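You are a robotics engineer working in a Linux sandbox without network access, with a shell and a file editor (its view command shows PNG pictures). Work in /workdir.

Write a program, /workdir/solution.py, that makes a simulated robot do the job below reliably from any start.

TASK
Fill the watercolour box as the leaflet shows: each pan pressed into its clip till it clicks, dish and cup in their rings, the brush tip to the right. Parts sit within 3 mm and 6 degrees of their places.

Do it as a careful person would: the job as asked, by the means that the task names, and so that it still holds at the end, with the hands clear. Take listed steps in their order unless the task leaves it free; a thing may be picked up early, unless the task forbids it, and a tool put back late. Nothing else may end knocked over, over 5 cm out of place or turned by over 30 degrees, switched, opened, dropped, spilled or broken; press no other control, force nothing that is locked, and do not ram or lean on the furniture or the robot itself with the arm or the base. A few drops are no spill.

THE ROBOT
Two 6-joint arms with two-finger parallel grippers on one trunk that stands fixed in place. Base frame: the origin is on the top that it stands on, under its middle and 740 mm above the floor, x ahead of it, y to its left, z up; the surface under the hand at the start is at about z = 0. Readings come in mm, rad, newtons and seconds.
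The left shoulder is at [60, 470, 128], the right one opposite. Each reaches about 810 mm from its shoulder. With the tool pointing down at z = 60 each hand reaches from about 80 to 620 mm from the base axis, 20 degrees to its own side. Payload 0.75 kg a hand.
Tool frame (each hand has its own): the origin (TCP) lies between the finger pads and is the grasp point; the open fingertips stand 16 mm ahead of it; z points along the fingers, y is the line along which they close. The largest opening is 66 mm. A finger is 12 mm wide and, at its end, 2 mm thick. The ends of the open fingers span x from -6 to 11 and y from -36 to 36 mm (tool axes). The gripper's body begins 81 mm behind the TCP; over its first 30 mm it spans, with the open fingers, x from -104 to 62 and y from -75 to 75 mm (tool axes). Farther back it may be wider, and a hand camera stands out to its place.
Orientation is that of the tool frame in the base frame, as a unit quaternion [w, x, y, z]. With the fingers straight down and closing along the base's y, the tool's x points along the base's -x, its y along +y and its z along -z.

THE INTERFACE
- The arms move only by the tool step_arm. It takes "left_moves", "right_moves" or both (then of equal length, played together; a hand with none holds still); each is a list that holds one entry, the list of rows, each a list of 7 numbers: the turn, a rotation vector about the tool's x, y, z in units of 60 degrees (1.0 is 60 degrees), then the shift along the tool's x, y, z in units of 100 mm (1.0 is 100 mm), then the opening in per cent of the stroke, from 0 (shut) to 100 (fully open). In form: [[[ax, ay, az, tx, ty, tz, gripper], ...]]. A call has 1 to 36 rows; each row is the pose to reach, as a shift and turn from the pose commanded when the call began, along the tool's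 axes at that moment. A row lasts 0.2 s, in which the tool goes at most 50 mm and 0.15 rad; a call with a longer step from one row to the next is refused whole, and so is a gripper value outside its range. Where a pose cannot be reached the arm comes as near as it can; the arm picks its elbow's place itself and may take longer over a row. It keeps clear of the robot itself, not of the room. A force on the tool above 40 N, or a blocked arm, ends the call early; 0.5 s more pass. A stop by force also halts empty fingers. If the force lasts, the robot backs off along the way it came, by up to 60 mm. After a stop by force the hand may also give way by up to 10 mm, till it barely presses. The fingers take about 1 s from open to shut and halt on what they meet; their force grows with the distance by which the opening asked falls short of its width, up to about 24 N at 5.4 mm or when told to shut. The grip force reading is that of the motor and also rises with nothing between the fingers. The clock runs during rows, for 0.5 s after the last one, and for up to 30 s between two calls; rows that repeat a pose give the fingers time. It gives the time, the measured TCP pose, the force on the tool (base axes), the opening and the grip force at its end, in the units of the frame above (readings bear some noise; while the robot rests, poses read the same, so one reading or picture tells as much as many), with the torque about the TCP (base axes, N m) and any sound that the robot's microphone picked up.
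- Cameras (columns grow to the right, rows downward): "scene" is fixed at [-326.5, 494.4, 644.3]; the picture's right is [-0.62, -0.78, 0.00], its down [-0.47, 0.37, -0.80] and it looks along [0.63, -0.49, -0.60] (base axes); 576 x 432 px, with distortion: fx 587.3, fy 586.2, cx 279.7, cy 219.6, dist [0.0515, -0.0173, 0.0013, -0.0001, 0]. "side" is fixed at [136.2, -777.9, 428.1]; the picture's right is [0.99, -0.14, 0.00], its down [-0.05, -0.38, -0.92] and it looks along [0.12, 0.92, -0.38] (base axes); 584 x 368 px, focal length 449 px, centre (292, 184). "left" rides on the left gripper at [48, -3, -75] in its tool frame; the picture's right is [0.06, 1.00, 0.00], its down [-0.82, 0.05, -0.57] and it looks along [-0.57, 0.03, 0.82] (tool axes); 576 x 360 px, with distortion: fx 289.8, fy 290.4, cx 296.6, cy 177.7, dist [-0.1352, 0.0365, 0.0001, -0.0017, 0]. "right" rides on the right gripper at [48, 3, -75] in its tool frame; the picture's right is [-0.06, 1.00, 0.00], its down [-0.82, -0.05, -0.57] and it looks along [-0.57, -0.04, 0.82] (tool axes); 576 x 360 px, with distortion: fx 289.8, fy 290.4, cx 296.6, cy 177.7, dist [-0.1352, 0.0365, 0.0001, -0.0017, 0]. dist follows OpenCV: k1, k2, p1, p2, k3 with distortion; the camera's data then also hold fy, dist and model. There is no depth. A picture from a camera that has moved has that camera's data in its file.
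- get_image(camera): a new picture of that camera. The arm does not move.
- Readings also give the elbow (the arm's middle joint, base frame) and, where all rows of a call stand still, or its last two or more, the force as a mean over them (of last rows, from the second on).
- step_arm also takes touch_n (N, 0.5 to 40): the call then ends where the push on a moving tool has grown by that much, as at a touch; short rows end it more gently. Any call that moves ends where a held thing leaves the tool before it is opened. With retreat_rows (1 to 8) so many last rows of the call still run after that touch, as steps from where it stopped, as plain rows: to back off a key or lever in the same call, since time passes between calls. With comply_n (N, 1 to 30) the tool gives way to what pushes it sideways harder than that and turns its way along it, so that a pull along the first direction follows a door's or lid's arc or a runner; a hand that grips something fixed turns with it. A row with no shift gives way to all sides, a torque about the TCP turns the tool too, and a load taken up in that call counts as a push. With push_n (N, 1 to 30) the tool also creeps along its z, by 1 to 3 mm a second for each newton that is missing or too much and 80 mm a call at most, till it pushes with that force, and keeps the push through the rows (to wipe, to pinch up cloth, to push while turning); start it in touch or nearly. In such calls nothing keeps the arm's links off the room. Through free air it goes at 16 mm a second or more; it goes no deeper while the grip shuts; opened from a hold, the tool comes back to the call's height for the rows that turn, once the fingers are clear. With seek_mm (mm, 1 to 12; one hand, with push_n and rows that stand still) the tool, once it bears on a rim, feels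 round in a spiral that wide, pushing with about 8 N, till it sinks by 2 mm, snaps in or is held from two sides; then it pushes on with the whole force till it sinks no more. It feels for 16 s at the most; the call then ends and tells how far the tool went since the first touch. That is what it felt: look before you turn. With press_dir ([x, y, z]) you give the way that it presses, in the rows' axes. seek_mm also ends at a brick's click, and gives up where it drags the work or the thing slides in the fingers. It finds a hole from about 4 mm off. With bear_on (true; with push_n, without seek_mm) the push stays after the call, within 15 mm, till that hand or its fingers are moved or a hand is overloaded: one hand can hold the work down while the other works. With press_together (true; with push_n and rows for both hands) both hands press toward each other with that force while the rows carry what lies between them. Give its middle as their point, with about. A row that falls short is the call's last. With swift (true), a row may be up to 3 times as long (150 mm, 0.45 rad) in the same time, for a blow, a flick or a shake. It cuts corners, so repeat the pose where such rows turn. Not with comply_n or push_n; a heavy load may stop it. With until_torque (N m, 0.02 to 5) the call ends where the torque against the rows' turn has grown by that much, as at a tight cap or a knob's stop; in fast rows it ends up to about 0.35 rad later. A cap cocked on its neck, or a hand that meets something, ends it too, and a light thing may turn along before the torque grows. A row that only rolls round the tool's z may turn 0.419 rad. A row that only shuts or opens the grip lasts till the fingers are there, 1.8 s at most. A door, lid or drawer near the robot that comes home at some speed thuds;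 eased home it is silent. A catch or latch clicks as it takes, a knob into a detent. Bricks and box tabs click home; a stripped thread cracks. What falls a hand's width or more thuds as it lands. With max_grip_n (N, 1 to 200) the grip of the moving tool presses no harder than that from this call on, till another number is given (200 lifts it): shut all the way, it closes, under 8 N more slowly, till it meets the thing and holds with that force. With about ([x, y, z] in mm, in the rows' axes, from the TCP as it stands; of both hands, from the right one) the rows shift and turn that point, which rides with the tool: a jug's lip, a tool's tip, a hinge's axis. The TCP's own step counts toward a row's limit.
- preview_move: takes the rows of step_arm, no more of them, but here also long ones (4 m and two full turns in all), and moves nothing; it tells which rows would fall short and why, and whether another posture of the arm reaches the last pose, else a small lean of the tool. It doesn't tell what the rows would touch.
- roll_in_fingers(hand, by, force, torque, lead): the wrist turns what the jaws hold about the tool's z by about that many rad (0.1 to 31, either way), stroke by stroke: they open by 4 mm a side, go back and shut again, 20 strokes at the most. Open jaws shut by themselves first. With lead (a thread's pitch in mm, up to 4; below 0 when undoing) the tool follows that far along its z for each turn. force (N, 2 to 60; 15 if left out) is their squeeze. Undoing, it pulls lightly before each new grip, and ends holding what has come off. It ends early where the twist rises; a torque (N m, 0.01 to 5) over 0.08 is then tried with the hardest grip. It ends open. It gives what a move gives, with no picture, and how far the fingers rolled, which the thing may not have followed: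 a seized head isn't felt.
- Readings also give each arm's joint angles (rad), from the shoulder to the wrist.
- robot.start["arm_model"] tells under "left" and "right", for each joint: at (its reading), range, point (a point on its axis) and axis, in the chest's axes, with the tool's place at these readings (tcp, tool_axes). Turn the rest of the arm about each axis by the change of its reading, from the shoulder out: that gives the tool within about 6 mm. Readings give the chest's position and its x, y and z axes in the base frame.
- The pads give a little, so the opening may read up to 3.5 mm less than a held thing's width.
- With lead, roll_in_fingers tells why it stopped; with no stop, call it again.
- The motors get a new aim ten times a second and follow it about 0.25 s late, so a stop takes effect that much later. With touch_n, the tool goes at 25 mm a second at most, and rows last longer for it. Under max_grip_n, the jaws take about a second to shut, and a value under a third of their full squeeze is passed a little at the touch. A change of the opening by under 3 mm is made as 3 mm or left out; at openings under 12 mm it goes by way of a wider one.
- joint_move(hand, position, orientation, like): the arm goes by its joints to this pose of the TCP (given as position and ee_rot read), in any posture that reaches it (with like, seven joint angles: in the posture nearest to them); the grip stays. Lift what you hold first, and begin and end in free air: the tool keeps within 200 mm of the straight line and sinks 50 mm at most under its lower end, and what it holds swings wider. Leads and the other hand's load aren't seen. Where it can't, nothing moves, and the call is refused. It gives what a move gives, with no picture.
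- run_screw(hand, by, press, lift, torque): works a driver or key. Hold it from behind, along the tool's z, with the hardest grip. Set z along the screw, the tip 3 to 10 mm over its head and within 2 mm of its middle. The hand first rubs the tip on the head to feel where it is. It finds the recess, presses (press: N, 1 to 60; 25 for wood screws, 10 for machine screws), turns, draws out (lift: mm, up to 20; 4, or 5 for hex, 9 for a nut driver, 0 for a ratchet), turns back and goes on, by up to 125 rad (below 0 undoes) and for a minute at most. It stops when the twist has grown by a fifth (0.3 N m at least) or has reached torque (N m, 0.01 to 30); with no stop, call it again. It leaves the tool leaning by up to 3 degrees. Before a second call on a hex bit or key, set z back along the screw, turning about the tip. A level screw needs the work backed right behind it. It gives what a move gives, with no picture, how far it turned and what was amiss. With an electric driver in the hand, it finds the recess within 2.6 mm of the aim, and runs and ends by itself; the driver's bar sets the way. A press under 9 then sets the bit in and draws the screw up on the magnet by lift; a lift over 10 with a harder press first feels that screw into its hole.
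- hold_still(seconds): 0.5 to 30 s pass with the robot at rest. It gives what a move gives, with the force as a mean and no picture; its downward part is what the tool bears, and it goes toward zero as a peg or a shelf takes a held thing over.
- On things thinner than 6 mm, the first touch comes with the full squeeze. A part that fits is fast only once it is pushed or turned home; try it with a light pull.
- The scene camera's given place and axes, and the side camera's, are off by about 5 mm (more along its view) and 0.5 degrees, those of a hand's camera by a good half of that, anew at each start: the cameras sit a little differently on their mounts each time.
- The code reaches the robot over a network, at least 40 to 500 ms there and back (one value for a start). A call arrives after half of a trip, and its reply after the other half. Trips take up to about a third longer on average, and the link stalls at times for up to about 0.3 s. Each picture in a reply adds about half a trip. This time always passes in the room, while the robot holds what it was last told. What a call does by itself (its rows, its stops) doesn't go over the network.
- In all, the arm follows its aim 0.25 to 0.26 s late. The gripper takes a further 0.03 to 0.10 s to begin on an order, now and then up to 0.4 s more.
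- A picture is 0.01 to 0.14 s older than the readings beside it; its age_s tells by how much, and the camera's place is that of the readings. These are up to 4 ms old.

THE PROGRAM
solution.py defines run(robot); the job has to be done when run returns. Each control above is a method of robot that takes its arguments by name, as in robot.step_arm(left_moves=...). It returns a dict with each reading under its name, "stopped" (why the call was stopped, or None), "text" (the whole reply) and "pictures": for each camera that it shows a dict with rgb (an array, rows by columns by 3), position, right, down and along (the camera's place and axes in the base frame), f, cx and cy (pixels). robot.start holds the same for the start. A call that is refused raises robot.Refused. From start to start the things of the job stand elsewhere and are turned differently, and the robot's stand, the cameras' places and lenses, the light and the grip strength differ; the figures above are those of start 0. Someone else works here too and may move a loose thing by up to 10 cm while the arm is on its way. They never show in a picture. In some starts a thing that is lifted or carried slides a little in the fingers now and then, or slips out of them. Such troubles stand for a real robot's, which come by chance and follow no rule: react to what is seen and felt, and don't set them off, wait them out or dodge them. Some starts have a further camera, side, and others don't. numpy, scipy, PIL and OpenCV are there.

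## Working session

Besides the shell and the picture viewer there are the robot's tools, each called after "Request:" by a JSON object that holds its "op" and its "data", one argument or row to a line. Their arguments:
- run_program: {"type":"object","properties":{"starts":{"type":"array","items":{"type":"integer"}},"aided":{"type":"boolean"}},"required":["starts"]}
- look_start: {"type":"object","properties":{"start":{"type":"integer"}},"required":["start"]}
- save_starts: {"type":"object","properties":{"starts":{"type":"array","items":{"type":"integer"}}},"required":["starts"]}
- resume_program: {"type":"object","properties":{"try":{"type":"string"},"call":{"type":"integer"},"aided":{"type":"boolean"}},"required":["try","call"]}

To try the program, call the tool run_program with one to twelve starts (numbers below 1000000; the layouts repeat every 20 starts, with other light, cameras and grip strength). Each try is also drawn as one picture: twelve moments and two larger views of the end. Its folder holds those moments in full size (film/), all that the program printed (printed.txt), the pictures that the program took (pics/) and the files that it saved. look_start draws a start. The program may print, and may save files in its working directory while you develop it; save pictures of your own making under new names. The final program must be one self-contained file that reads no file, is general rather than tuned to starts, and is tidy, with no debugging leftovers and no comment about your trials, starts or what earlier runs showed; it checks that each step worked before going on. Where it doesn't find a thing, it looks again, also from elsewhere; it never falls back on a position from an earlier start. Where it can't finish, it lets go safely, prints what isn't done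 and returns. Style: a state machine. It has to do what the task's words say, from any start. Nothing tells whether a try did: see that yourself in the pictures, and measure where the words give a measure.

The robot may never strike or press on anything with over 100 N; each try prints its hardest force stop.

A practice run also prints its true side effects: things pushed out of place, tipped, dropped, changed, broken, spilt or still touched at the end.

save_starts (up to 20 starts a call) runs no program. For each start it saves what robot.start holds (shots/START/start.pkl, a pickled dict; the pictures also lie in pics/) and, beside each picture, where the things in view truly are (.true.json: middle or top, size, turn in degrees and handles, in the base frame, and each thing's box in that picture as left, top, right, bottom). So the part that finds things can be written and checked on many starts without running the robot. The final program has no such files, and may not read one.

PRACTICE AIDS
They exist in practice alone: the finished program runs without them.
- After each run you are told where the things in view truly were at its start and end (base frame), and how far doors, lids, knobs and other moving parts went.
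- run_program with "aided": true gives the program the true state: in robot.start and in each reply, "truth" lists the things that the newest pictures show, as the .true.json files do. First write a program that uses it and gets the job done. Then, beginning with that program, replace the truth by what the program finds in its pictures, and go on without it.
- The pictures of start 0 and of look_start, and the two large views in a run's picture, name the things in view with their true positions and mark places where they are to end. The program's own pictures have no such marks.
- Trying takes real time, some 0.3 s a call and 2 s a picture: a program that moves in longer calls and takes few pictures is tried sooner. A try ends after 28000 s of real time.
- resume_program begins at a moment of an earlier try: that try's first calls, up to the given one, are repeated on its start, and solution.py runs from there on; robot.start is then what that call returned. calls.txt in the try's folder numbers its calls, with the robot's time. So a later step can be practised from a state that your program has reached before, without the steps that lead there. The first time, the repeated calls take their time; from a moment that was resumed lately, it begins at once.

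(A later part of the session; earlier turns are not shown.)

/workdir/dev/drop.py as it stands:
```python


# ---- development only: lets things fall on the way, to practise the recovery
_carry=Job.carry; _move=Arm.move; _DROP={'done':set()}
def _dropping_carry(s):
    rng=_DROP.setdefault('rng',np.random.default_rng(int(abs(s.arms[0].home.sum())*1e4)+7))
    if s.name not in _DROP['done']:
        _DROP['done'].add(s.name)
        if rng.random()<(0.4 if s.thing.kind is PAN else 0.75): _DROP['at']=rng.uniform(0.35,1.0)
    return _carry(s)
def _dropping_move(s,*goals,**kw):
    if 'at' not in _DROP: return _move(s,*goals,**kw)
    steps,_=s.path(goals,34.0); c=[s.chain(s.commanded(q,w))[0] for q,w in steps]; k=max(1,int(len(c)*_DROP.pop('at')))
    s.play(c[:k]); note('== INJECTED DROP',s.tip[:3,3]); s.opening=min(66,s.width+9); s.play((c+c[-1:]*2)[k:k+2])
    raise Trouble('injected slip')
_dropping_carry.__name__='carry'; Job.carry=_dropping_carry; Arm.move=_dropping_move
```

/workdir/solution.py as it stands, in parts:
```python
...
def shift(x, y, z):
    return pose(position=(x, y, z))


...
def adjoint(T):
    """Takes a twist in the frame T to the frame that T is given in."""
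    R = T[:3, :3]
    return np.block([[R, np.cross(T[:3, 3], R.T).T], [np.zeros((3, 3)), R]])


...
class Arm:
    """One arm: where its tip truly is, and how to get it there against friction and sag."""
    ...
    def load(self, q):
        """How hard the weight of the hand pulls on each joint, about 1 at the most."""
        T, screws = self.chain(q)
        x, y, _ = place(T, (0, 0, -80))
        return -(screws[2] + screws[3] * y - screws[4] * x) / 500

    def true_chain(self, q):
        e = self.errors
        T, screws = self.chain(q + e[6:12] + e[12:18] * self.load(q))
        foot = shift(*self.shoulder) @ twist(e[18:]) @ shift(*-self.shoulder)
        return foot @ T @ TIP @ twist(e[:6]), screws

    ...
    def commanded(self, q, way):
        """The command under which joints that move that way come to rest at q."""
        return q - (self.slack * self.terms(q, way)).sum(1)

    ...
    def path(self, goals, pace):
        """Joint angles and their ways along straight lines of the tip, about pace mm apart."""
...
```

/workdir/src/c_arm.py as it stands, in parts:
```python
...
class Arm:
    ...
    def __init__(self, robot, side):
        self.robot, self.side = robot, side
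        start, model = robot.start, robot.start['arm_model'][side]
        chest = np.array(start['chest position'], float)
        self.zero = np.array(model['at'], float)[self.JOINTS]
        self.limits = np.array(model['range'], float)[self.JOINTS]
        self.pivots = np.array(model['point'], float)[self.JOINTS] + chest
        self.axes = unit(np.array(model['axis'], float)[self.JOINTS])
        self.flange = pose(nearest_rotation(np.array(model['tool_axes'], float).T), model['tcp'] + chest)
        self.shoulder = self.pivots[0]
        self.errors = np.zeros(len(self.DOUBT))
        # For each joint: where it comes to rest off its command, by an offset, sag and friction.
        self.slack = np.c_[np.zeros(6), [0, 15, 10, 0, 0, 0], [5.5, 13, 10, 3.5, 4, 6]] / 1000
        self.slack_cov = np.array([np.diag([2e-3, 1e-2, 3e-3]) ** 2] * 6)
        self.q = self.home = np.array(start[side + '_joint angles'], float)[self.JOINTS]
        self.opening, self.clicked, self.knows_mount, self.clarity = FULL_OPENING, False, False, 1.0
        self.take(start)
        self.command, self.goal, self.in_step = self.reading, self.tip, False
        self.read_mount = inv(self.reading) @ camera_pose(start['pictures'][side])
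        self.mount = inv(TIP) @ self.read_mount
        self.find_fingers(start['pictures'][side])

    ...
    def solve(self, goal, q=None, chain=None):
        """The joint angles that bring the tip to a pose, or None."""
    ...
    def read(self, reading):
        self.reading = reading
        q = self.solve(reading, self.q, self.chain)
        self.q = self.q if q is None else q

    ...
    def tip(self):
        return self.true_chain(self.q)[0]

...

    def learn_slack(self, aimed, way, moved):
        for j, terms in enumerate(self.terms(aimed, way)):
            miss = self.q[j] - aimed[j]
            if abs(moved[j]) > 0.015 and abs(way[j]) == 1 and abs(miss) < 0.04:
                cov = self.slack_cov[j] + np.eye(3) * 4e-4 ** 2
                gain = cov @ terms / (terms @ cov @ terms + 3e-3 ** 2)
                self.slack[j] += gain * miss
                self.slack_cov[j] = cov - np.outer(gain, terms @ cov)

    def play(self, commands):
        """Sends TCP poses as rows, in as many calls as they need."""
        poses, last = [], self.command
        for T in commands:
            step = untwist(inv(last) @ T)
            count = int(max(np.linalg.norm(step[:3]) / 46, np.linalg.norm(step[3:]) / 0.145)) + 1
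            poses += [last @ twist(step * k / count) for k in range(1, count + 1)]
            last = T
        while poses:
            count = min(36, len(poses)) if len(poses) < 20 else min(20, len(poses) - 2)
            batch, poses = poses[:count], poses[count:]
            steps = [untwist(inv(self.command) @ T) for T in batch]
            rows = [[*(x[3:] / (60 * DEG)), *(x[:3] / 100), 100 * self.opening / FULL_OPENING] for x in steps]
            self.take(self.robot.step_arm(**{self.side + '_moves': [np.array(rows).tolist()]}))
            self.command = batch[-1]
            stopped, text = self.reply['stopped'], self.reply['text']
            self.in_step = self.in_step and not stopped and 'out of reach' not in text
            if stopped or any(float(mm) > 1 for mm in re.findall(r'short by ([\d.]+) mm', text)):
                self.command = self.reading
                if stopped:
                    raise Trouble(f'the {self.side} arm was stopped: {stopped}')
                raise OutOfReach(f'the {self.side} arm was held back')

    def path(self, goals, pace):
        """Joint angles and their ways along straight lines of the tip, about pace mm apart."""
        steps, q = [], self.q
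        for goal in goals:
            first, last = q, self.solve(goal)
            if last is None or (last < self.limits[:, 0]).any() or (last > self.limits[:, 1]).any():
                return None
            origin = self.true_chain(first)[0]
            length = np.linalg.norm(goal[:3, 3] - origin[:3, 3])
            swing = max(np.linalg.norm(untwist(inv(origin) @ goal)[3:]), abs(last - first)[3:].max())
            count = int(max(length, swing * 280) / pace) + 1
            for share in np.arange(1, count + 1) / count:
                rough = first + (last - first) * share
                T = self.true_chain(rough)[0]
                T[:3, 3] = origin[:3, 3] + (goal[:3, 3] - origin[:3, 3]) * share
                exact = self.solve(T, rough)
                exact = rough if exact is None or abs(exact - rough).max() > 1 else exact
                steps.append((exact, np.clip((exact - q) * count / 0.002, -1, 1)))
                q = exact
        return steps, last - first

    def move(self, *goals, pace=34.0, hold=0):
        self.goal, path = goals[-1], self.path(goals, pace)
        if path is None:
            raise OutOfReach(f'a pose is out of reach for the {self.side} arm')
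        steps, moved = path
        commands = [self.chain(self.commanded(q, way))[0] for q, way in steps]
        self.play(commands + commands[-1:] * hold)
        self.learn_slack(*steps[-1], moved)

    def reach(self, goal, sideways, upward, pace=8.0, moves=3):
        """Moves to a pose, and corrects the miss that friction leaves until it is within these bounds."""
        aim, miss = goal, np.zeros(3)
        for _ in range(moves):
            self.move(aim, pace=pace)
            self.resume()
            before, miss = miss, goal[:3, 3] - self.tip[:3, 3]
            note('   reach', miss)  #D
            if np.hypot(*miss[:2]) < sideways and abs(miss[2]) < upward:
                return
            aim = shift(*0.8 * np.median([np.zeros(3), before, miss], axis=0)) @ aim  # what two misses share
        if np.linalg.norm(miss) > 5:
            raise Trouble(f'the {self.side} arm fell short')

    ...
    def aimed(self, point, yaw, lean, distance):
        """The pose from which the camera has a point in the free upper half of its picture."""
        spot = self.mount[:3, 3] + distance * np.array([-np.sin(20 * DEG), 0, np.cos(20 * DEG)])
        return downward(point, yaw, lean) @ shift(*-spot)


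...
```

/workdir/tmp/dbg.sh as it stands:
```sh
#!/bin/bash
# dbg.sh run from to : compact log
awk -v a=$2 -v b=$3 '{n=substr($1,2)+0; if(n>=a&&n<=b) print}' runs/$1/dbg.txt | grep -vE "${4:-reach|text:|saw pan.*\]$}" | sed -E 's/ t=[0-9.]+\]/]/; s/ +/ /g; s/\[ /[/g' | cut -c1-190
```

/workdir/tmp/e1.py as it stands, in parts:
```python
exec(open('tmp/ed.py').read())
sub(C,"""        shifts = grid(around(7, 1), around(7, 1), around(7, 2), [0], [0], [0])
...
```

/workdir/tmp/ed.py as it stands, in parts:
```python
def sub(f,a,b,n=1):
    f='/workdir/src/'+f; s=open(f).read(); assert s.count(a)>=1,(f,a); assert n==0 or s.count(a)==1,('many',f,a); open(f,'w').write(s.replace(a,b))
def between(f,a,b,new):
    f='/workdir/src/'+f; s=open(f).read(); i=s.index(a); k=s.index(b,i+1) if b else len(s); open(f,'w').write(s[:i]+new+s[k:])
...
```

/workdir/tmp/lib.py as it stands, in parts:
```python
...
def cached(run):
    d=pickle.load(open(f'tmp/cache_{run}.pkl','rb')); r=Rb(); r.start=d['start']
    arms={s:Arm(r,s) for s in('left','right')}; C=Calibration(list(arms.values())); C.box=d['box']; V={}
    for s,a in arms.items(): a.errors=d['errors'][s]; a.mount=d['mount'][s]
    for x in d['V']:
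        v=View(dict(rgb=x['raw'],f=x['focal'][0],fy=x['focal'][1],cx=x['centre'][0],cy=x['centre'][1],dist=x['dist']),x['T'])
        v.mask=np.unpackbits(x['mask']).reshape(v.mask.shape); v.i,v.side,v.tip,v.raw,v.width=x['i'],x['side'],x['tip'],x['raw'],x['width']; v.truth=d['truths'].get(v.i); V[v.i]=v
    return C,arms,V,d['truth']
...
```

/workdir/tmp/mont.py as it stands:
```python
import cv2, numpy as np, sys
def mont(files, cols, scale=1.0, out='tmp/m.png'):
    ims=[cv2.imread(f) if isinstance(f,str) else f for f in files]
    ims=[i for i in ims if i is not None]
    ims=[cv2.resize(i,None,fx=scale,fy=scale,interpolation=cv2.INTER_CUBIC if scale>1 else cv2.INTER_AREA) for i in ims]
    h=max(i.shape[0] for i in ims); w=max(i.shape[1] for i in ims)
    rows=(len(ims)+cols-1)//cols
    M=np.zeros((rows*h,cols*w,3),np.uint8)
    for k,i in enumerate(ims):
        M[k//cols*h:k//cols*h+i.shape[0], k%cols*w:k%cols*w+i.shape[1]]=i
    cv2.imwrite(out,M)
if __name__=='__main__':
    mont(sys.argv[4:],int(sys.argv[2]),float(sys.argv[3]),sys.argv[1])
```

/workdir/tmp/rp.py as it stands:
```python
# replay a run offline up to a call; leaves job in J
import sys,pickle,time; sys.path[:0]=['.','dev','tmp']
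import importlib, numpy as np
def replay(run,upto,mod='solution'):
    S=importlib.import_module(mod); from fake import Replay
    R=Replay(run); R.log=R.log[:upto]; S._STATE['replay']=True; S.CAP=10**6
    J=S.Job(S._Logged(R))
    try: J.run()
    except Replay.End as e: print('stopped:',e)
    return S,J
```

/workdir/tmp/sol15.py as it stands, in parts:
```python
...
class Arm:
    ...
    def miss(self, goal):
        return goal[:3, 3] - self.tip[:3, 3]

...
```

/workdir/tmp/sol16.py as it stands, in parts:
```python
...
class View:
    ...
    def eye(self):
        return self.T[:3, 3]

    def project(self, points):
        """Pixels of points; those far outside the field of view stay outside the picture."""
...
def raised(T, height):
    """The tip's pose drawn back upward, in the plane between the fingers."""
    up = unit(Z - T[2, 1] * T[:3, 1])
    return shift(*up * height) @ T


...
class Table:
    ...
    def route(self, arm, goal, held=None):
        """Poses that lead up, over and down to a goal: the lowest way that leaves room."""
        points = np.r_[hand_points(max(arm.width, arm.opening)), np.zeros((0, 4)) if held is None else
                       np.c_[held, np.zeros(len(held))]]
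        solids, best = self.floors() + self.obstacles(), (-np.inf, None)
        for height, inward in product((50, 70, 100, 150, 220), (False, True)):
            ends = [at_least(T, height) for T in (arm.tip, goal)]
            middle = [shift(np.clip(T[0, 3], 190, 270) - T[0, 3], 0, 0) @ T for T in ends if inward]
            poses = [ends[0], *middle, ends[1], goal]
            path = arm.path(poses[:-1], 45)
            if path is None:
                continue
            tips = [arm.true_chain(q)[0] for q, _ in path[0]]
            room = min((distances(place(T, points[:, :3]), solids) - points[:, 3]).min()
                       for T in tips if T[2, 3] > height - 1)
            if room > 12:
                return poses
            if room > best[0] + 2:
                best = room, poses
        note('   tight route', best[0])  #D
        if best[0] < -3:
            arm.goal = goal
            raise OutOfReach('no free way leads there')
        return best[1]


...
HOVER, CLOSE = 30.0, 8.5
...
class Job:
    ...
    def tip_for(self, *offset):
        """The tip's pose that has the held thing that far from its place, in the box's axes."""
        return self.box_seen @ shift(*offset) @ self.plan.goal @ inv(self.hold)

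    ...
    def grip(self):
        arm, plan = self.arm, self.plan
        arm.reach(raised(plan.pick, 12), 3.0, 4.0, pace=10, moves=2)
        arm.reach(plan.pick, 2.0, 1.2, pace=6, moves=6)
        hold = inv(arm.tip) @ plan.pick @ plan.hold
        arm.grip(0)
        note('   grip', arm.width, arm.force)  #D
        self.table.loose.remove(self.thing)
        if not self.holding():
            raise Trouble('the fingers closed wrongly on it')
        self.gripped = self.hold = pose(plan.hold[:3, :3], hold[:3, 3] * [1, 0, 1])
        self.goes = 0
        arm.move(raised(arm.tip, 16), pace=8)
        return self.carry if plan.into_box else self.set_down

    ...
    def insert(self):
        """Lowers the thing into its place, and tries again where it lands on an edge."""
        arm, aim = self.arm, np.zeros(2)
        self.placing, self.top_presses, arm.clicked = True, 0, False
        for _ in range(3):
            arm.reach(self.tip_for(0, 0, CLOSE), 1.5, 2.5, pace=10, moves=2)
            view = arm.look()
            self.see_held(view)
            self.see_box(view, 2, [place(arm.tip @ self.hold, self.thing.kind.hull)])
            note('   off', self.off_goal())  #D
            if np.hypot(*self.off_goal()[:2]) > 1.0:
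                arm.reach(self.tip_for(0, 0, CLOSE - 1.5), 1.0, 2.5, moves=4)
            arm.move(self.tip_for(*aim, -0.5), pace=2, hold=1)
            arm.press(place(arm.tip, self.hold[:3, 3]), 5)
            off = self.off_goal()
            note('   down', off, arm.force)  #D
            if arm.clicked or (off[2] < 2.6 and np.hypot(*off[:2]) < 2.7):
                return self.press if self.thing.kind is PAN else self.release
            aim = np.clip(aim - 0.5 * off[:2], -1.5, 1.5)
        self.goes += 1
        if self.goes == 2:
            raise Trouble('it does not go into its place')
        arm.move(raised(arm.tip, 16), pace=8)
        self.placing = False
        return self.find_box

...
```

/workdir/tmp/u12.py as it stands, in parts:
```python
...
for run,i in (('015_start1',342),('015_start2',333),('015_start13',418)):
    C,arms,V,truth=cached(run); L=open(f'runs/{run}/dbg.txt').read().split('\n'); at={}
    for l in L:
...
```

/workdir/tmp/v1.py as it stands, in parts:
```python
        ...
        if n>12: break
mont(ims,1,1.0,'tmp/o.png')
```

```bash
cd /workdir; export OMP_NUM_THREADS=1 OPENBLAS_NUM_THREADS=1; cat tmp/u2.py | head -40; cat dev/fake.py; cat > tmp/v4.py <<'E'
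# dump the moves of a run for testing slack learning
import sys,shutil,pickle,os; sys.path[:0]=['tmp','.','dev']
from rp import *
run=sys.argv[1]; shutil.copy(f'runs/{run}/solution.py',f'tmp/m_{run}.py')
import importlib; S=importlib.import_module('m_'+run); out=[]
ls=S.Arm.learn_slack
def L(s,aimed,way,moved):
    T,sc=s.true_chain(s.q); J=(S.adjoint(S.shift(*-T[:3,3]))@sc)[:3]
    st=[d for d in S._DBG if '== ' in d][-1].split('== ')[1].split()[0]
    out.append(dict(n=len(S._LOG),side=s.side,aimed=aimed,cmd=s.commanded(aimed,way),way=way,moved=moved,q=s.q.copy(),load=s.load(aimed),J=J,in_step=s.in_step,state=st,force=s.force))
    ls(s,aimed,way,moved)
S.Arm.learn_slack=L
try: replay(run,10**5,'m_'+run)
except Exception as e: print(run,repr(e)[:100])
pickle.dump(out,open(f'tmp/moves_{run}.pkl','wb')); print(run,len(out)); os.remove(f'tmp/m_{run}.py')
E
(for r in 015_start2 015_start3 015_start5 015_start7 016_start28 016_start12; do python3 tmp/v4.py $r | tail -1; done) & (for r in 015_start8 015_start9 016_start16 016_start19 016_start11; do python3 tmp/v4.py $r | tail -1; done); wait; ls runs | grep 015
```

```text
import re,glob,numpy as np,collections
np.set_printoptions(suppress=True,linewidth=200,precision=2)
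allseq=[]
for f in sorted(glob.glob('runs/015_*/dbg.txt')):
    state=None; seq=[]; seqs=[]
    for l in open(f):
        if '==' in l:
            if seq and state=='grip': seqs.append(seq)
            seq=[]; state=l.split('== ')[1].split()[0]
        elif ' reach [' in l:
            seq.append([float(x) for x in l.split('reach [')[1].split(']')[0].split()])
    z=np.array([m[2] for s in seqs for m in s]); last=np.array([s[-1][2] for s in seqs])
    print(f[5:18],len(seqs),'moves/grip %.1f'%np.mean([len(s) for s in seqs]),'z mean %.2f sd %.2f'%(z.mean(),z.std()),'last',np.sort(last)[[0,1,-2,-1]])
    allseq+=seqs
for s in allseq:
    if len(s)>=6: print(np.array(s)[:,2], np.hypot(*np.array(s)[:,:2].T))
import pickle,numpy as np
class Replay:
    class Refused(Exception): pass
    class End(BaseException): pass
    def __init__(s,run):
        s.start,s.log=pickle.load(open(f'runs/{run}/log.pkl','rb')); s.i=0
    def __getattr__(s,name):
        def call(**kw):
            if s.i>=len(s.log): raise s.End('end of log')
            n,k,r=s.log[s.i]; s.i+=1
            if n!=name: raise s.End(f'diverged at {s.i}: {name} vs {n}')
            if isinstance(r,tuple): raise s.Refused(r[1])
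            return r
        return call
015_start2 169
015_start3 185
015_start8 383
015_start5 165
015_start9 173
015_start7 178
016_start16 212
Still running in the background as job /tmp/bash_jobs.1000/a1a3609b7478 (pid 8025).
```

```bash
cd /workdir; cat /tmp/bash_jobs.1000/a1a3609b7478/stdout | tail -5; ps aux | grep v4.py | head; ls tmp/moves*
```

```text
015_start7 178
016_start16 212
016_start28 258
016_start12 233
016_start19 388
agent     8214  0.0  0.0   4320  2612 ?        S    17:59   0:00 grep v4.py
tmp/moves_015_start2.pkl
tmp/moves_015_start3.pkl
tmp/moves_015_start5.pkl
tmp/moves_015_start7.pkl
tmp/moves_015_start8.pkl
tmp/moves_015_start9.pkl
tmp/moves_016_start12.pkl
tmp/moves_016_start16.pkl
tmp/moves_016_start19.pkl
tmp/moves_016_start28.pkl
```

```bash
cd /workdir; export OMP_NUM_THREADS=1 OPENBLAS_NUM_THREADS=1; cat > tmp/v5.py <<'E'
import pickle,glob,numpy as np
np.set_printoptions(suppress=True,linewidth=200,precision=2)
R={f[10:-4]:pickle.load(open(f,'rb')) for f in sorted(glob.glob('tmp/moves_*.pkl'))}
def test(minmove=0.015,clip=1,gate=0.04,q=4e-4,r=3e-3,prior=(2e-3,1e-2,3e-3),step=False,wmin=1,scale=1,show=False,force=99):
    E={}
    for run,M in R.items():
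        sl={s:np.c_[np.zeros(6),[0,15,10,0,0,0],np.array([5.5,13,10,3.5,4,6])*scale]/1000 for s in('left','right')}
        cv={s:np.array([np.diag(prior)**2]*6) for s in sl}; e=[]
        for m in M:
            t=np.c_[np.ones(6),m['load'],-m['way']]; S=sl[m['side']]; miss=m['q']-m['cmd']-(S*t).sum(1)
            if m['state'] in('grip','insert') and m['in_step'] and abs(m['force'][2])<6 and m['J'][2]@m['moved']<2: e.append(m['J']@miss)
            if step and not m['in_step']: continue
            if np.linalg.norm(m['force'])>force: continue
            for j in range(6):
                if abs(m['moved'][j])>minmove and abs(m['way'][j])>=wmin and abs(miss[j])<gate:
                    c=cv[m['side']][j]+np.eye(3)*q**2; g=c@t[j]/(t[j]@c@t[j]+r**2)
                    S[j]+=g*np.clip(miss[j],-clip,clip); cv[m['side']][j]=c-np.outer(g,t[j]@c)
        E[run]=np.array(e)
        if show: print(run,(sl['left'][[1,2]]*1000).ravel(),(sl['right'][[1,2]]*1000).ravel(),E[run].std(0),E[run].mean(0))
    a=np.concatenate(list(E.values())); return np.sqrt((a**2).mean(0)),a.mean(0)[2],np.percentile(abs(a[:,2]),[90,99]),abs(a[:,2]).max()
if __name__=='__main__':
  print(test(show=True))
  for kw in [dict(step=True),dict(step=True,clip=0.008),dict(step=True,clip=0.005),dict(step=True,clip=0.008,minmove=0.004),dict(step=True,clip=0.008,minmove=0.0),
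    dict(step=True,clip=0.008,minmove=0.004,q=2e-4),dict(step=True,clip=0.008,minmove=0.004,q=1e-4),dict(step=True,clip=0.008,minmove=0.004,q=8e-4),dict(step=True,clip=0.008,minmove=0.004,force=7),dict(step=True,clip=0.008,minmove=0.004,gate=0.015),dict(gate=0)]:
    print(kw,*test(**kw))
E
python3 tmp/v5.py
```

```text
015_start2 [ 1.26 21.43 12.54  3.41  6.41  8.71] [ 0.37 24.73 12.78  0.45  8.87  6.03] [0.95 1.02 1.47] [-0.31  0.1  -0.14]
015_start3 [-2.94 19.64 13.3   4.7  12.35  8.3 ] [-0.15 20.76 10.98  1.16 15.07  9.95] [0.96 1.07 1.81] [-0.31  0.23 -0.4 ]
015_start5 [ 3.05 15.48 13.03  1.75 18.26  9.33] [-1.26 21.98 10.53 -0.52 20.72  9.43] [0.82 0.85 1.28] [ 0.02  0.27 -0.12]
015_start7 [ 6.22  4.69  6.86  1.82 12.14  8.9 ] [ 0.17 19.69 11.57  0.46 20.15  7.04] [0.57 0.82 1.54] [-0.29  0.07 -0.14]
015_start8 [ 8.39  4.21  6.29 -0.08 12.66  8.44] [ 0.36 22.53 13.11  0.29 12.8   9.78] [0.69 0.71 1.36] [-0.31 -0.02 -0.71]
015_start9 [ 8.96  2.29  4.75  1.94 13.26  9.33] [ 1.14 20.04 11.73  0.93 15.89  7.27] [0.88 0.82 1.4 ] [ 0.    0.17 -0.78]
016_start12 [-3.52 24.93 12.74  0.85 11.73  7.12] [ 0.34 20.86 11.58  1.51 14.34  7.85] [0.57 0.72 1.16] [-0.02  0.11 -0.13]
016_start16 [ 0.03 19.04 12.89  3.34 16.17  6.88] [ 0.88 20.81 13.07  1.64 16.34  7.42] [0.72 0.68 1.13] [-0.19 -0.01  0.05]
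016_start19 [-2.25 22.36 15.   -2.42 15.75  8.64] [ 1.63 17.75 10.86 -1.83 19.68 11.1 ] [0.91 1.13 2.  ] [-0.37 -0.19 -0.17]
016_start28 [ 9.77 -1.03  3.9  -0.04 13.17  9.69] [-0.75 20.36 12.14  1.37 18.01  8.18] [0.71 0.73 2.21] [ 0.01  0.2  -1.05]
(array([0.83, 0.89, 1.68]), np.float64(-0.363107131708981), array([2.45, 5.97]), np.float64(11.066667635948141))
{'step': True} [0.84 0.89 1.63] -0.046891251916258606 [2.44 4.96] 11.066667635948141
{'step': True, 'clip': 0.008} [0.84 0.88 1.57] -0.07759395835215975 [2.42 4.93] 7.663871567597789
{'step': True, 'clip': 0.005} [0.86 0.92 1.6 ] -0.1977158794459316 [2.47 4.78] 7.558077126307003
{'step': True, 'clip': 0.008, 'minmove': 0.004} [0.78 0.82 1.5 ] -0.12472990623646245 [2.35 4.97] 7.446297313007988
{'step': True, 'clip': 0.008, 'minmove': 0.0} [0.75 0.81 1.48] -0.1267319888707195 [2.23 4.96] 7.703731777684462
{'step': True, 'clip': 0.008, 'minmove': 0.004, 'q': 0.0002} [0.77 0.81 1.48] -0.09347436320050945 [2.31 4.85] 8.116945070942592
{'step': True, 'clip': 0.008, 'minmove': 0.004, 'q': 0.0001} [0.78 0.81 1.5 ] -0.06461633009671272 [2.34 4.67] 8.332498123893085
{'step': True, 'clip': 0.008, 'minmove': 0.004, 'q': 0.0008} [0.81 0.84 1.57] -0.14945569867080277 [2.38 4.96] 9.477498619804308
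{'step': True, 'clip': 0.008, 'minmove': 0.004, 'force': 7} [0.78 0.8  1.5 ] 0.0028660841230832867 [2.28 4.66] 9.212028441880648
{'step': True, 'clip': 0.008, 'minmove': 0.004, 'gate': 0.015} [0.78 0.81 1.49] -0.12428818984217456 [2.35 4.82] 7.446297313007988
{'gate': 0} [1.4  1.85 3.96] -3.6425433243402074 [5.14 6.9 ] 8.283466105495915
```

```bash
cd /workdir; export OMP_NUM_THREADS=1 OPENBLAS_NUM_THREADS=1; cat > tmp/v6.py <<'E'
import pickle,glob,numpy as np
np.set_printoptions(suppress=True,linewidth=200,precision=2)
R={f[10:-4]:pickle.load(open(f,'rb')) for f in sorted(glob.glob('tmp/moves_*.pkl'))}
M=[m for r in R.values() for m in r if m['in_step'] and np.linalg.norm(m['force'])<7 and m['state'] in('grip','insert','approach','carry','calibrate','survey')]
P=[]
for j in range(6):
    A=np.array([[1,m['load'][j],-m['way'][j],-m['way'][j]*abs(m['load'][j])] for m in M if abs(m['way'][j])==1 and abs(m['moved'][j])>0.004]); y=np.array([m['q'][j]-m['cmd'][j] for m in M if abs(m['way'][j])==1 and abs(m['moved'][j])>0.004])
    for k in(3,4):
        w=np.ones(len(y))
        for _ in range(5):
            x=np.linalg.solve((A[:,:k].T*w)@A[:,:k]+1e-1*np.eye(k),(A[:,:k].T*w)@y); r=y-A[:,:k]@x; w=1/(1+(r/0.005)**2)
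        print(j,k,x*1000,'mad',round(1480*np.median(abs(r)),2),'load',A[:,1].mean().round(2),A[:,1].std().round(2))
        if k==3: P.append(x)
P=np.array(P)
def test(minmove=0.0,clip=0.008,gate=0.04,q=2e-4,r=3e-3,prior=(2e-3,1e-2,3e-3),wmin=1,force=99):
    E=[]
    for run,M in R.items():
        sl={s:P.copy() for s in('left','right')}
        cv={s:np.array([np.diag(prior)**2]*6) for s in sl}; e=[]
        for m in M:
            t=np.c_[np.ones(6),m['load'],-m['way']]; S=sl[m['side']]; miss=m['q']-m['cmd']-(S*t).sum(1)
            if m['state'] in('grip','insert') and m['in_step'] and abs(m['force'][2])<6 and m['J'][2]@m['moved']<2: E.append(m['J']@miss)
            if not m['in_step'] or np.linalg.norm(m['force'])>force: continue
            for j in range(6):
                if abs(m['moved'][j])>=minmove and abs(m['way'][j])>=wmin and abs(miss[j])<gate:
                    c=cv[m['side']][j]+np.eye(3)*q**2; g=c@t[j]/(t[j]@c@t[j]+r**2)
                    S[j]+=g*np.clip(miss[j],-clip,clip); cv[m['side']][j]=c-np.outer(g,t[j]@c)
    a=np.array(E); return np.sqrt((a**2).mean(0)),a.mean(0)[2].round(2),np.percentile(abs(a[:,2]),[90,99]),abs(a[:,2]).max().round(1)
for kw in [{},dict(prior=(1e-3,3e-3,2e-3)),dict(prior=(1e-3,3e-3,2e-3),force=7),dict(prior=(1e-3,3e-3,2e-3),clip=0.005),dict(prior=(1e-3,3e-3,2e-3),clip=0.005,q=4e-4),dict(prior=(1e-3,3e-3,2e-3),clip=0.005,gate=1),dict(prior=(1e-3,3e-3,2e-3),clip=0.005,wmin=0.5),dict(gate=0)]:
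    print(kw,*test(**kw))
E
python3 tmp/v6.py
```

```text
0 3 [-0.02  0.    6.09] mad 2.25 load 0.0 0.0
0 4 [-0.02  0.    6.09  0.  ] mad 2.25 load 0.0 0.0
1 3 [ 6.62 11.36 10.83] mad 3.36 load 0.83 0.18
1 4 [ 3.58 15.39  6.51  5.56] mad 3.32 load 0.83 0.18
2 3 [ 2.61 12.    8.03] mad 3.64 load 0.51 0.07
2 4 [ 2.   13.16  5.96  4.05] mad 3.57 load 0.51 0.07
3 3 [-0.03 32.75  2.66] mad 3.51 load -0.02 0.05
3 4 [-0.03 32.78  2.67 -0.23] mad 3.51 load -0.02 0.05
4 3 [ 0.4  17.51  1.96] mad 3.82 load -0.01 0.06
4 4 [ 0.41 17.63  1.81  3.  ] mad 3.85 load -0.01 0.06
5 3 [0.13 0.01 5.26] mad 4.12 load -0.0 0.0
5 4 [ 0.13  0.01  5.26 -0.  ] mad 4.12 load -0.0 0.0
{} [0.68 0.74 1.26] -0.01 [1.9  4.53] 7.9
{'prior': (0.001, 0.003, 0.002)} [0.67 0.73 1.24] -0.04 [1.84 4.13] 7.8
{'prior': (0.001, 0.003, 0.002), 'force': 7} [0.67 0.72 1.23] 0.04 [1.81 4.12] 8.7
{'prior': (0.001, 0.003, 0.002), 'clip': 0.005} [0.67 0.72 1.24] -0.05 [1.88 4.15] 8.2
{'prior': (0.001, 0.003, 0.002), 'clip': 0.005, 'q': 0.0004} [0.69 0.73 1.27] -0.08 [1.92 4.49] 7.8
{'prior': (0.001, 0.003, 0.002), 'clip': 0.005, 'gate': 1} [0.67 0.72 1.24] -0.05 [1.88 4.15] 8.2
{'prior': (0.001, 0.003, 0.002), 'clip': 0.005, 'wmin': 0.5} [0.67 0.71 1.24] -0.05 [1.87 4.13] 8.3
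{'gate': 0} [0.71 0.75 1.42] -0.13 [2.21 4.75] 8.1
```

```bash
cd /workdir; export OMP_NUM_THREADS=1 OPENBLAS_NUM_THREADS=1; cat > tmp/e2.py <<'E'
exec(open('tmp/ed.py').read())
sub(C,"""        self.slack = np.c_[np.zeros(6), [0, 15, 10, 0, 0, 0], [5.5, 13, 10, 3.5, 4, 6]] / 1000
        self.slack_cov = np.array([np.diag([2e-3, 1e-2, 3e-3]) ** 2] * 6)
""","""        self.slack = np.c_[[0, 6, 2.5, 0, 0, 0], [0, 12, 12, 30, 17, 0], [6, 11, 8, 2.7, 2, 5.3]] / 1000
        self.slack_cov = np.array([np.diag([1e-3, 3e-3, 2e-3]) ** 2] * 6)
""")
between(C,"    def learn_slack(","    def play(","""    def learn_slack(self, aimed, way):
        for j, terms in enumerate(self.terms(aimed, way)):
            if self.in_step and abs(way[j]) > 0.5:
                cov = self.slack_cov[j] + np.eye(3) * 2e-4 ** 2
                gain = cov @ terms / (terms @ cov @ terms + 3e-3 ** 2)
                self.slack[j] += gain * np.clip(self.q[j] - aimed[j], -0.006, 0.006)
                self.slack_cov[j] = cov - np.outer(gain, terms @ cov)

""")
sub(C,"        return steps, last - first\n","        return steps\n")
sub(C,"""        self.goal, path = goals[-1], self.path(goals, pace)
        if path is None:""","""        self.goal, steps = goals[-1], self.path(goals, pace)
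        if steps is None:""")
sub(C,"        steps, moved = path\n","")
sub(C,"self.learn_slack(*steps[-1], moved)","self.learn_slack(*steps[-1])")
sub(C,"        if np.linalg.norm(miss) > 5:\n","        if np.hypot(*miss[:2]) > sideways + 3 or abs(miss[2]) > upward + 4:\n")
sub(E,"for q, _ in path[0]]","for q, _ in path]")
sub(F,"arm.reach(raised(plan.pick, 12), 3.0, 4.0, pace=10, moves=2)","arm.reach(raised(plan.pick, 12), 3.0, 4.0, pace=10)")
sub(F,"arm.reach(self.tip_for(0, 0, CLOSE), 1.5, 2.5, pace=10, moves=2)","arm.reach(self.tip_for(0, 0, CLOSE), 1.5, 2.5, pace=10)")
E
python3 tmp/e2.py; sed -i 's/steps,_=s.path/steps=s.path/' dev/drop.py; cat tmp/ed.py; grep -n "def learn_slack" -A12 src/c_arm.py; grep -nE "INJECT|TROUBLE" runs/016_start11/dbg.txt | cut -c1-120 | tail -20; cat runs/016_start11/printed.txt | head -30
```

```text
def sub(f,a,b,n=1):
    f='/workdir/src/'+f; s=open(f).read(); assert s.count(a)>=1,(f,a); assert n==0 or s.count(a)==1,('many',f,a); open(f,'w').write(s.replace(a,b))
def between(f,a,b,new):
    f='/workdir/src/'+f; s=open(f).read(); i=s.index(a); k=s.index(b,i+1) if b else len(s); open(f,'w').write(s[:i]+new+s[k:])
A,B,C,D,E,F='a_core.py','b_models.py','c_arm.py','d_things.py','e_plan.py','f_job.py'
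162:    def learn_slack(self, aimed, way):
163-        for j, terms in enumerate(self.terms(aimed, way)):
164-            if self.in_step and abs(way[j]) > 0.5:
165-                cov = self.slack_cov[j] + np.eye(3) * 2e-4 ** 2
166-                gain = cov @ terms / (terms @ cov @ terms + 3e-3 ** 2)
167-                self.slack[j] += gain * np.clip(self.q[j] - aimed[j], -0.006, 0.006)
168-                self.slack_cov[j] = cov - np.outer(gain, terms @ cov)
169-
170-    def play(self, commands):
171-        """Sends TCP poses as rows, in as many calls as they need."""
172-        poses, last = [], self.command
173-        for T in commands:
174-            step = untwist(inv(last) @ T)
252:[185 t=318.0] == INJECTED DROP [299.69  47.24  55.99]
253:[186 t=319.0] TROUBLE injected slip
376:[278 t=499.7] == INJECTED DROP [292.09  86.54  52.09]
377:[279 t=500.7] TROUBLE injected slip
529:[393 t=662.6] == INJECTED DROP [ 279.11 -115.05   63.6 ]
530:[394 t=663.6] TROUBLE injected slip
595:[446 t=737.6] TROUBLE it does not go into its place
643:[484 t=796.0] == INJECTED DROP [ 235.19 -126.64   52.06]
644:[485 t=797.1] TROUBLE injected slip
blue: injected slip
green: injected slip
cup: injected slip
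cup: it does not go into its place
brush: injected slip
brush: there is no way to grip it where it lies
brush: there is no way to grip it where it lies
Not done: brush
```

```bash
cd /workdir; export OMP_NUM_THREADS=1 OPENBLAS_NUM_THREADS=1; tmp/dbg.sh 016_start11 380 500 "text:|reach|choose|plan_grip|approach" | cut -c1-170; python3 - <<'E'
import pickle
st,log=pickle.load(open('runs/016_start11/log.pkl','rb'))
for i in range(385,500):
    n,kw,r=log[i-1]
    if n=='get_image': print(i,[(t['name'][:6],t['centre'],t['tilt']) for t in r.get('truth') or [] if 'cup' in t['name'] or 'brush' in t['name'] and i>480])
E
```

```text
[381] down [-0.15 -0.06 0.43] [-1.7 -0.79 8.14]
[381] == release dish
[383] == check dish
[386] box [-0.15 0.08 0.36 -0.21 0.18 0.01] 0.84 152
[386] home dish [0.3 -0.38 -0.27 -0.06 0.11 0. ] 0.99 158
[386] plan right [419.85 -349.18 29. -0. -0. 157.06] pick [-0.34 -0.04 -0.94] hold [-1.27 0. 3.49 -116.41 116.41 -20.53] 48.0 [-18. -72.6 33.1 0. 0. -90.01] True
[388] saw cup [415.38 -341.27 28.9 0. -0. 157.08] 0.92 None
[388] hover [3.23 8.39 1.27 0.01 0. -0.02]
[388] == grip cup
[391] grip 31.9 [0.24 0.66 2.2 ]
[392] == carry cup
[393] == INJECTED DROP [279.11 -115.05 63.6 ]
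[394] TROUBLE injected slip
[394] == recover cup
[397] == look_around cup
[399] saw cup [278.57 -117.92 36.3 5.45 11.66 177.81] 0.93 None
[399] saw brush [229.49 -299.89 16.96 0. -0. 90.14] 0.93 None
[399] == examine cup
[401] plan right [278.57 -117.92 36.3 5.45 11.66 177.81] pick [-0.07 -0.46 -0.88] hold [-1.27 0. 3.49 -116.41 116.41 -20.53] 48.0 [-18. -72.6 33.1 0. 0. 0. ] True
[403] saw cup [279.14 -117.06 35.95 5.38 11.21 172.59] 0.97 None
[403] hover [-0.91 -0.58 -0.12 -2.16 -0.23 4.76]
[403] == grip cup
[406] grip 31.5 [1.12 1.08 2.96]
[407] == carry cup
[409] held [-0.25 0.03 0.18 0.18 -0.94 0.06] 0.98 62
[409] box [0.37 -0.37 -0.03 0.08 -0.1 0.13] 0.79 170
[409] == insert cup
[411] held [-0.26 0.04 0.13 0.23 -0.99 0.09] 0.95 60
[411] box [-0.3 -0.28 -0.46 0.13 0.05 0.04] 0.8 163
[411] off [0.57 0.75 8.25]
[413] down [0.21 0.17 5.6 ] [-1.64 -2.63 11.05]
[415] held [-0.21 0.03 0.07 0.06 -1.17 0.02] 0.89 56
[415] box [0.27 0.3 0.75 -0.16 0.03 -0.06] 0.68 155
[415] off [-0.25 1.33 7.95]
[420] down [0.21 1.27 5. ] [0.43 1.01 13.79]
[422] held [-0.26 0.02 0.1 0.17 -1.11 0.06] 1.0 63
[422] box [-0.09 -0.07 -0.1 0.04 0.02 0.01] 0.75 155
[422] off [0.08 1.06 8.96]
[426] down [0.24 0.21 4.79] [-0.05 1.47 13.11]
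[427] == find_box cup
[429] search [296.94 -42.31 -0.23 -0.13 0.02 0.94] 0.52 307
[429] == carry cup
[431] held [-0.26 0.05 0.19 0.15 -0.93 0.05] 0.98 62
[431] box [0.05 0.28 0.23 -0.02 0.06 0.01] 0.8 173
[431] == insert cup
[433] held [-0.19 0.05 0.02 0.35 -1.25 0.13] 0.75 47
[433] box [-0.24 -0.03 -0.2 0.07 -0.11 -0.01] 0.7 149
[433] off [0.43 1.88 8.22]
[436] down [0.32 1.08 5.23] [0.09 1.43 13.2 ]
[438] held [-0.26 0.03 0.09 0.16 -1.24 0.06] 0.87 55
[438] box [0.25 -0.12 0.17 0.01 0.01 -0.06] 0.68 150
[438] off [-0.08 1.64 7.71]
[442] down [0.62 1.54 5.19] [-0.21 1.48 13.59]
[444] held [-0.27 0.02 0.13 0.17 -1.03 0.06] 1.0 63
[444] box [-0.48 -0.21 -0.08 0.02 0.01 0.19] 0.8 163
[444] off [-0.2 0.7 9.29]
[446] down [0.45 0.86 5.04] [0.5 1.69 14.69]
[446] TROUBLE it does not go into its place
[446] == recover cup
[448] == set_down cup
[453] == look_around cup
[456] saw cup [279.98 -188.46 28.85 0. -0. 110.5 ] 0.97 None
[456] saw brush [229.53 -297.24 22.6 -0. 0. 90.28] 0.91 None
[456] plan right [279.98 -188.46 28.85 0. -0. 110.5 ] pick [-0.34 -0.03 -0.94] hold [-1.27 0. 3.49 -116.41 116.41 -20.53] 48.0 [-18. -72.6 33.1 0. 0. -90.01] True
[458] saw cup [279.95 -188.12 28.64 -0. -0. 110.54] 0.9 None
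[458] saw brush [229.42 -296.82 22.96 0. 0. 90.16] 0.89 None
[458] hover [-0.07 0.35 0.2 0.02 -0. -0.04]
[458] == grip cup
[461] grip 31.9 [0.75 0.53 2.85]
[462] == carry cup
[464] held [0.93 0.07 -1.35 0.07 -0.25 0.03] 0.9 57
[464] box [-0.06 0.5 -0.22 -0.01 -0.29 0.02] 0.87 144
[464] == insert cup
[466] held [0.98 0.07 -1.36 0.11 0.12 0.04] 0.76 48
[466] box [0.3 0.06 -0.11 0.01 0.01 0.02] 0.93 110
[466] off [1.36 0.77 7.52]
[469] down [0.13 -0.16 -0.12] [1.29 0.97 12.13]
[469] == release cup
[471] == check cup
[474] box [-0.29 -0.24 0.09 -0.13 -0.02 -0.02] 0.89 213
[474] home cup [0.4 -0.27 0.79 0.01 -0.16 -0. ] 0.71 64
[474] == examine brush
[476] saw brush [230.36 -296.06 22.44 0. -0. 90.17] 0.95 None
[476] plan right [230.36 -296.06 22.44 0. -0. 90.17] pick [0. -0.34 -0.94] hold [1.13 0. -3.09 0. 160.01 0. ] 25.0 [-55.5 19. 27. 0. 0. 90.01] True
[478] saw brush [229.68 -296.08 22.74 -0. 0. 90.54] 0.89 None
[478] tri [229.78 -296.06 23.24 -0. 0. 90.48]
[478] hover [0.27 0.58 -0.76 0.11 0. -0.3 ]
[478] == grip brush
[482] grip 8.8 [-0.65 -0.12 -1.37]
[483] == carry brush
[484] == INJECTED DROP [235.19 -126.64 52.06]
[485] TROUBLE injected slip
[485] == recover brush
[488] == look_around brush
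[490] saw brush [236.56 -127.98 22.07 0. -0. 90.71] 0.96 None
[490] == examine brush
[492] saw brush [237.25 -126.69 22.15 0. -0. 91.96] 0.96 None
[492] == survey brush
386 [('copper', [411.0, -342.0, 29.0], 0)]
388 [('copper', [411.0, -342.0, 29.0], 0)]
399 [('copper', [276.0, -115.0, 33.0], 0)]
401 [('copper', [276.0, -115.0, 33.0], 0)]
403 [('copper', [276.0, -115.0, 33.0], 0)]
409 [('copper', [275.0, -112.0, 55.0], 7)]
411 [('copper', [277.0, -112.0, 39.0], 7)]
415 [('copper', [276.0, -111.0, 40.0], 8)]
422 [('copper', [277.0, -112.0, 41.0], 7)]
429 [('copper', [211.0, -162.0, 218.0], 40)]
431 [('copper', [276.0, -113.0, 65.0], 8)]
433 [('copper', [277.0, -111.0, 40.0], 7)]
438 [('copper', [277.0, -111.0, 40.0], 7)]
444 [('copper', [276.0, -112.0, 41.0], 7)]
456 [('copper', [277.0, -188.0, 29.0], 0)]
458 [('copper', [277.0, -188.0, 29.0], 0)]
464 [('copper', [277.0, -116.0, 64.0], 0)]
466 [('copper', [278.0, -113.0, 41.0], 0)]
474 [('copper', [277.0, -114.0, 33.0], 0)]
476 [('copper', [277.0, -114.0, 33.0], 0)]
478 [('copper', [277.0, -114.0, 33.0], 0)]
490 [('copper', [277.0, -114.0, 33.0], 0), ('pocket', [232.0, -126.0, 25.0], 9)]
492 [('copper', [277.0, -114.0, 33.0], 0), ('pocket', [232.0, -126.0, 25.0], 9)]
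494 [('copper', [277.0, -114.0, 33.0], 0), ('pocket', [232.0, -126.0, 25.0], 9)]
496 [('copper', [277.0, -114.0, 33.0], 0), ('pocket', [232.0, -126.0, 25.0], 9)]
498 [('copper', [277.0, -114.0, 33.0], 0), ('pocket', [232.0, -126.0, 25.0], 9)]
```

```bash
cd /workdir; export OMP_NUM_THREADS=1 OPENBLAS_NUM_THREADS=1; ls tmp/cache_*; cat tmp/cache.py; (for r in 016_start12 016_start11 016_start16; do python3 tmp/cache.py $r; done) & (for r in 016_start19 016_start28; do python3 tmp/cache.py $r; done); wait; df -h /workdir | tail -1
```

```text
tmp/cache_012_start0.pkl
tmp/cache_013_start14.pkl
tmp/cache_013_start4.pkl
tmp/cache_013_start6.pkl
tmp/cache_014_start13.pkl
tmp/cache_014_start15.pkl
tmp/cache_014_start17.pkl
tmp/cache_014_start18.pkl
tmp/cache_014_start4.pkl
tmp/cache_014_start5.pkl
tmp/cache_014_start6.pkl
tmp/cache_014_start8.pkl
tmp/cache_015_start1.pkl
tmp/cache_015_start10.pkl
tmp/cache_015_start13.pkl
tmp/cache_015_start15.pkl
tmp/cache_015_start17.pkl
tmp/cache_015_start18.pkl
tmp/cache_015_start2.pkl
tmp/cache_015_start3.pkl
tmp/cache_015_start5.pkl
tmp/cache_015_start7.pkl
tmp/cache_015_start8.pkl
tmp/cache_015_start9.pkl
# caches calibrated views of runs
exec(open('tmp/lib.py').read())
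import os
for run in sys.argv[1:]:
    C,arms,V,truth=load(run)
    out=dict(box=C.box,truth=truth,V=[dict(i=v.i,side=v.side,tip=v.tip,T=v.T,raw=v.raw,width=v.width,focal=v.focal,centre=v.centre,dist=v.dist,mask=np.packbits(v.mask)) for v in V],
      errors={s:a.errors for s,a in arms.items()},mount={s:a.mount for s,a in arms.items()})
    st,log=pickle.load(open(f'runs/{run}/log.pkl','rb')); out['start']={k:v for k,v in st.items()}
    out['truths']={i+1:r.get('truth') for i,(n,kw,r) in enumerate(log) if not isinstance(r,tuple) and r.get('truth') and n=='get_image'}
    pickle.dump(out,open(f'tmp/cache_{run}.pkl','wb')); print(run,len(V))
016_start12 118
016_start19 209
016_start11 279
016_start28 114
016_start16 109
/dev/vda        252G   11G   71G  13% /
```

```bash
cd /workdir; export OMP_NUM_THREADS=1 OPENBLAS_NUM_THREADS=1; cat > tmp/v7.py <<'E'
exec(open('tmp/lib.py').read())
import glob,re
ims=[]; S=[]
for f in sorted(glob.glob('tmp/cache_*.pkl')):
    run=f[10:-4]; L=open(f'runs/{run}/dbg.txt').read().split('\n'); state=None; calls=[]
    for l in L:
        if '] == ' in l: state=l.split('== ')[1]
        if ' held ' in l and state in('insert cup','carry cup'): calls.append(int(l[1:].split()[0]))
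    if not calls: continue
    C,arms,V,truth=cached(run)
    for c in calls[:2]:
        v=V[c]; t=[t for t in v.truth or [] if 'cup' in t['name']]
        S.append((run,c,v,t[0]['tilt'] if t else None))
    v=V[calls[min(1,len(calls)-1)]]
    u=v.project(v.tip[:3,3]+10*Z).astype(int); x0,y0=max(0,u[0]-90),max(0,u[1]-90)
    im=np.ascontiguousarray(v.raw[y0:y0+180,x0:x0+180,::-1]); cv2.putText(im,run[2:3]+run[9:]+f' {S[-1][3]}',(3,14),0,0.5,(255,0,0),1); ims.append(im)
mont(ims,7,1.1,'tmp/o.png'); pickle.dump([(r,c,v.__dict__,t) for r,c,v,t in S],open('tmp/heldcups.pkl','wb'))
E
python3 tmp/v7.py
```

```text
(no output)
```

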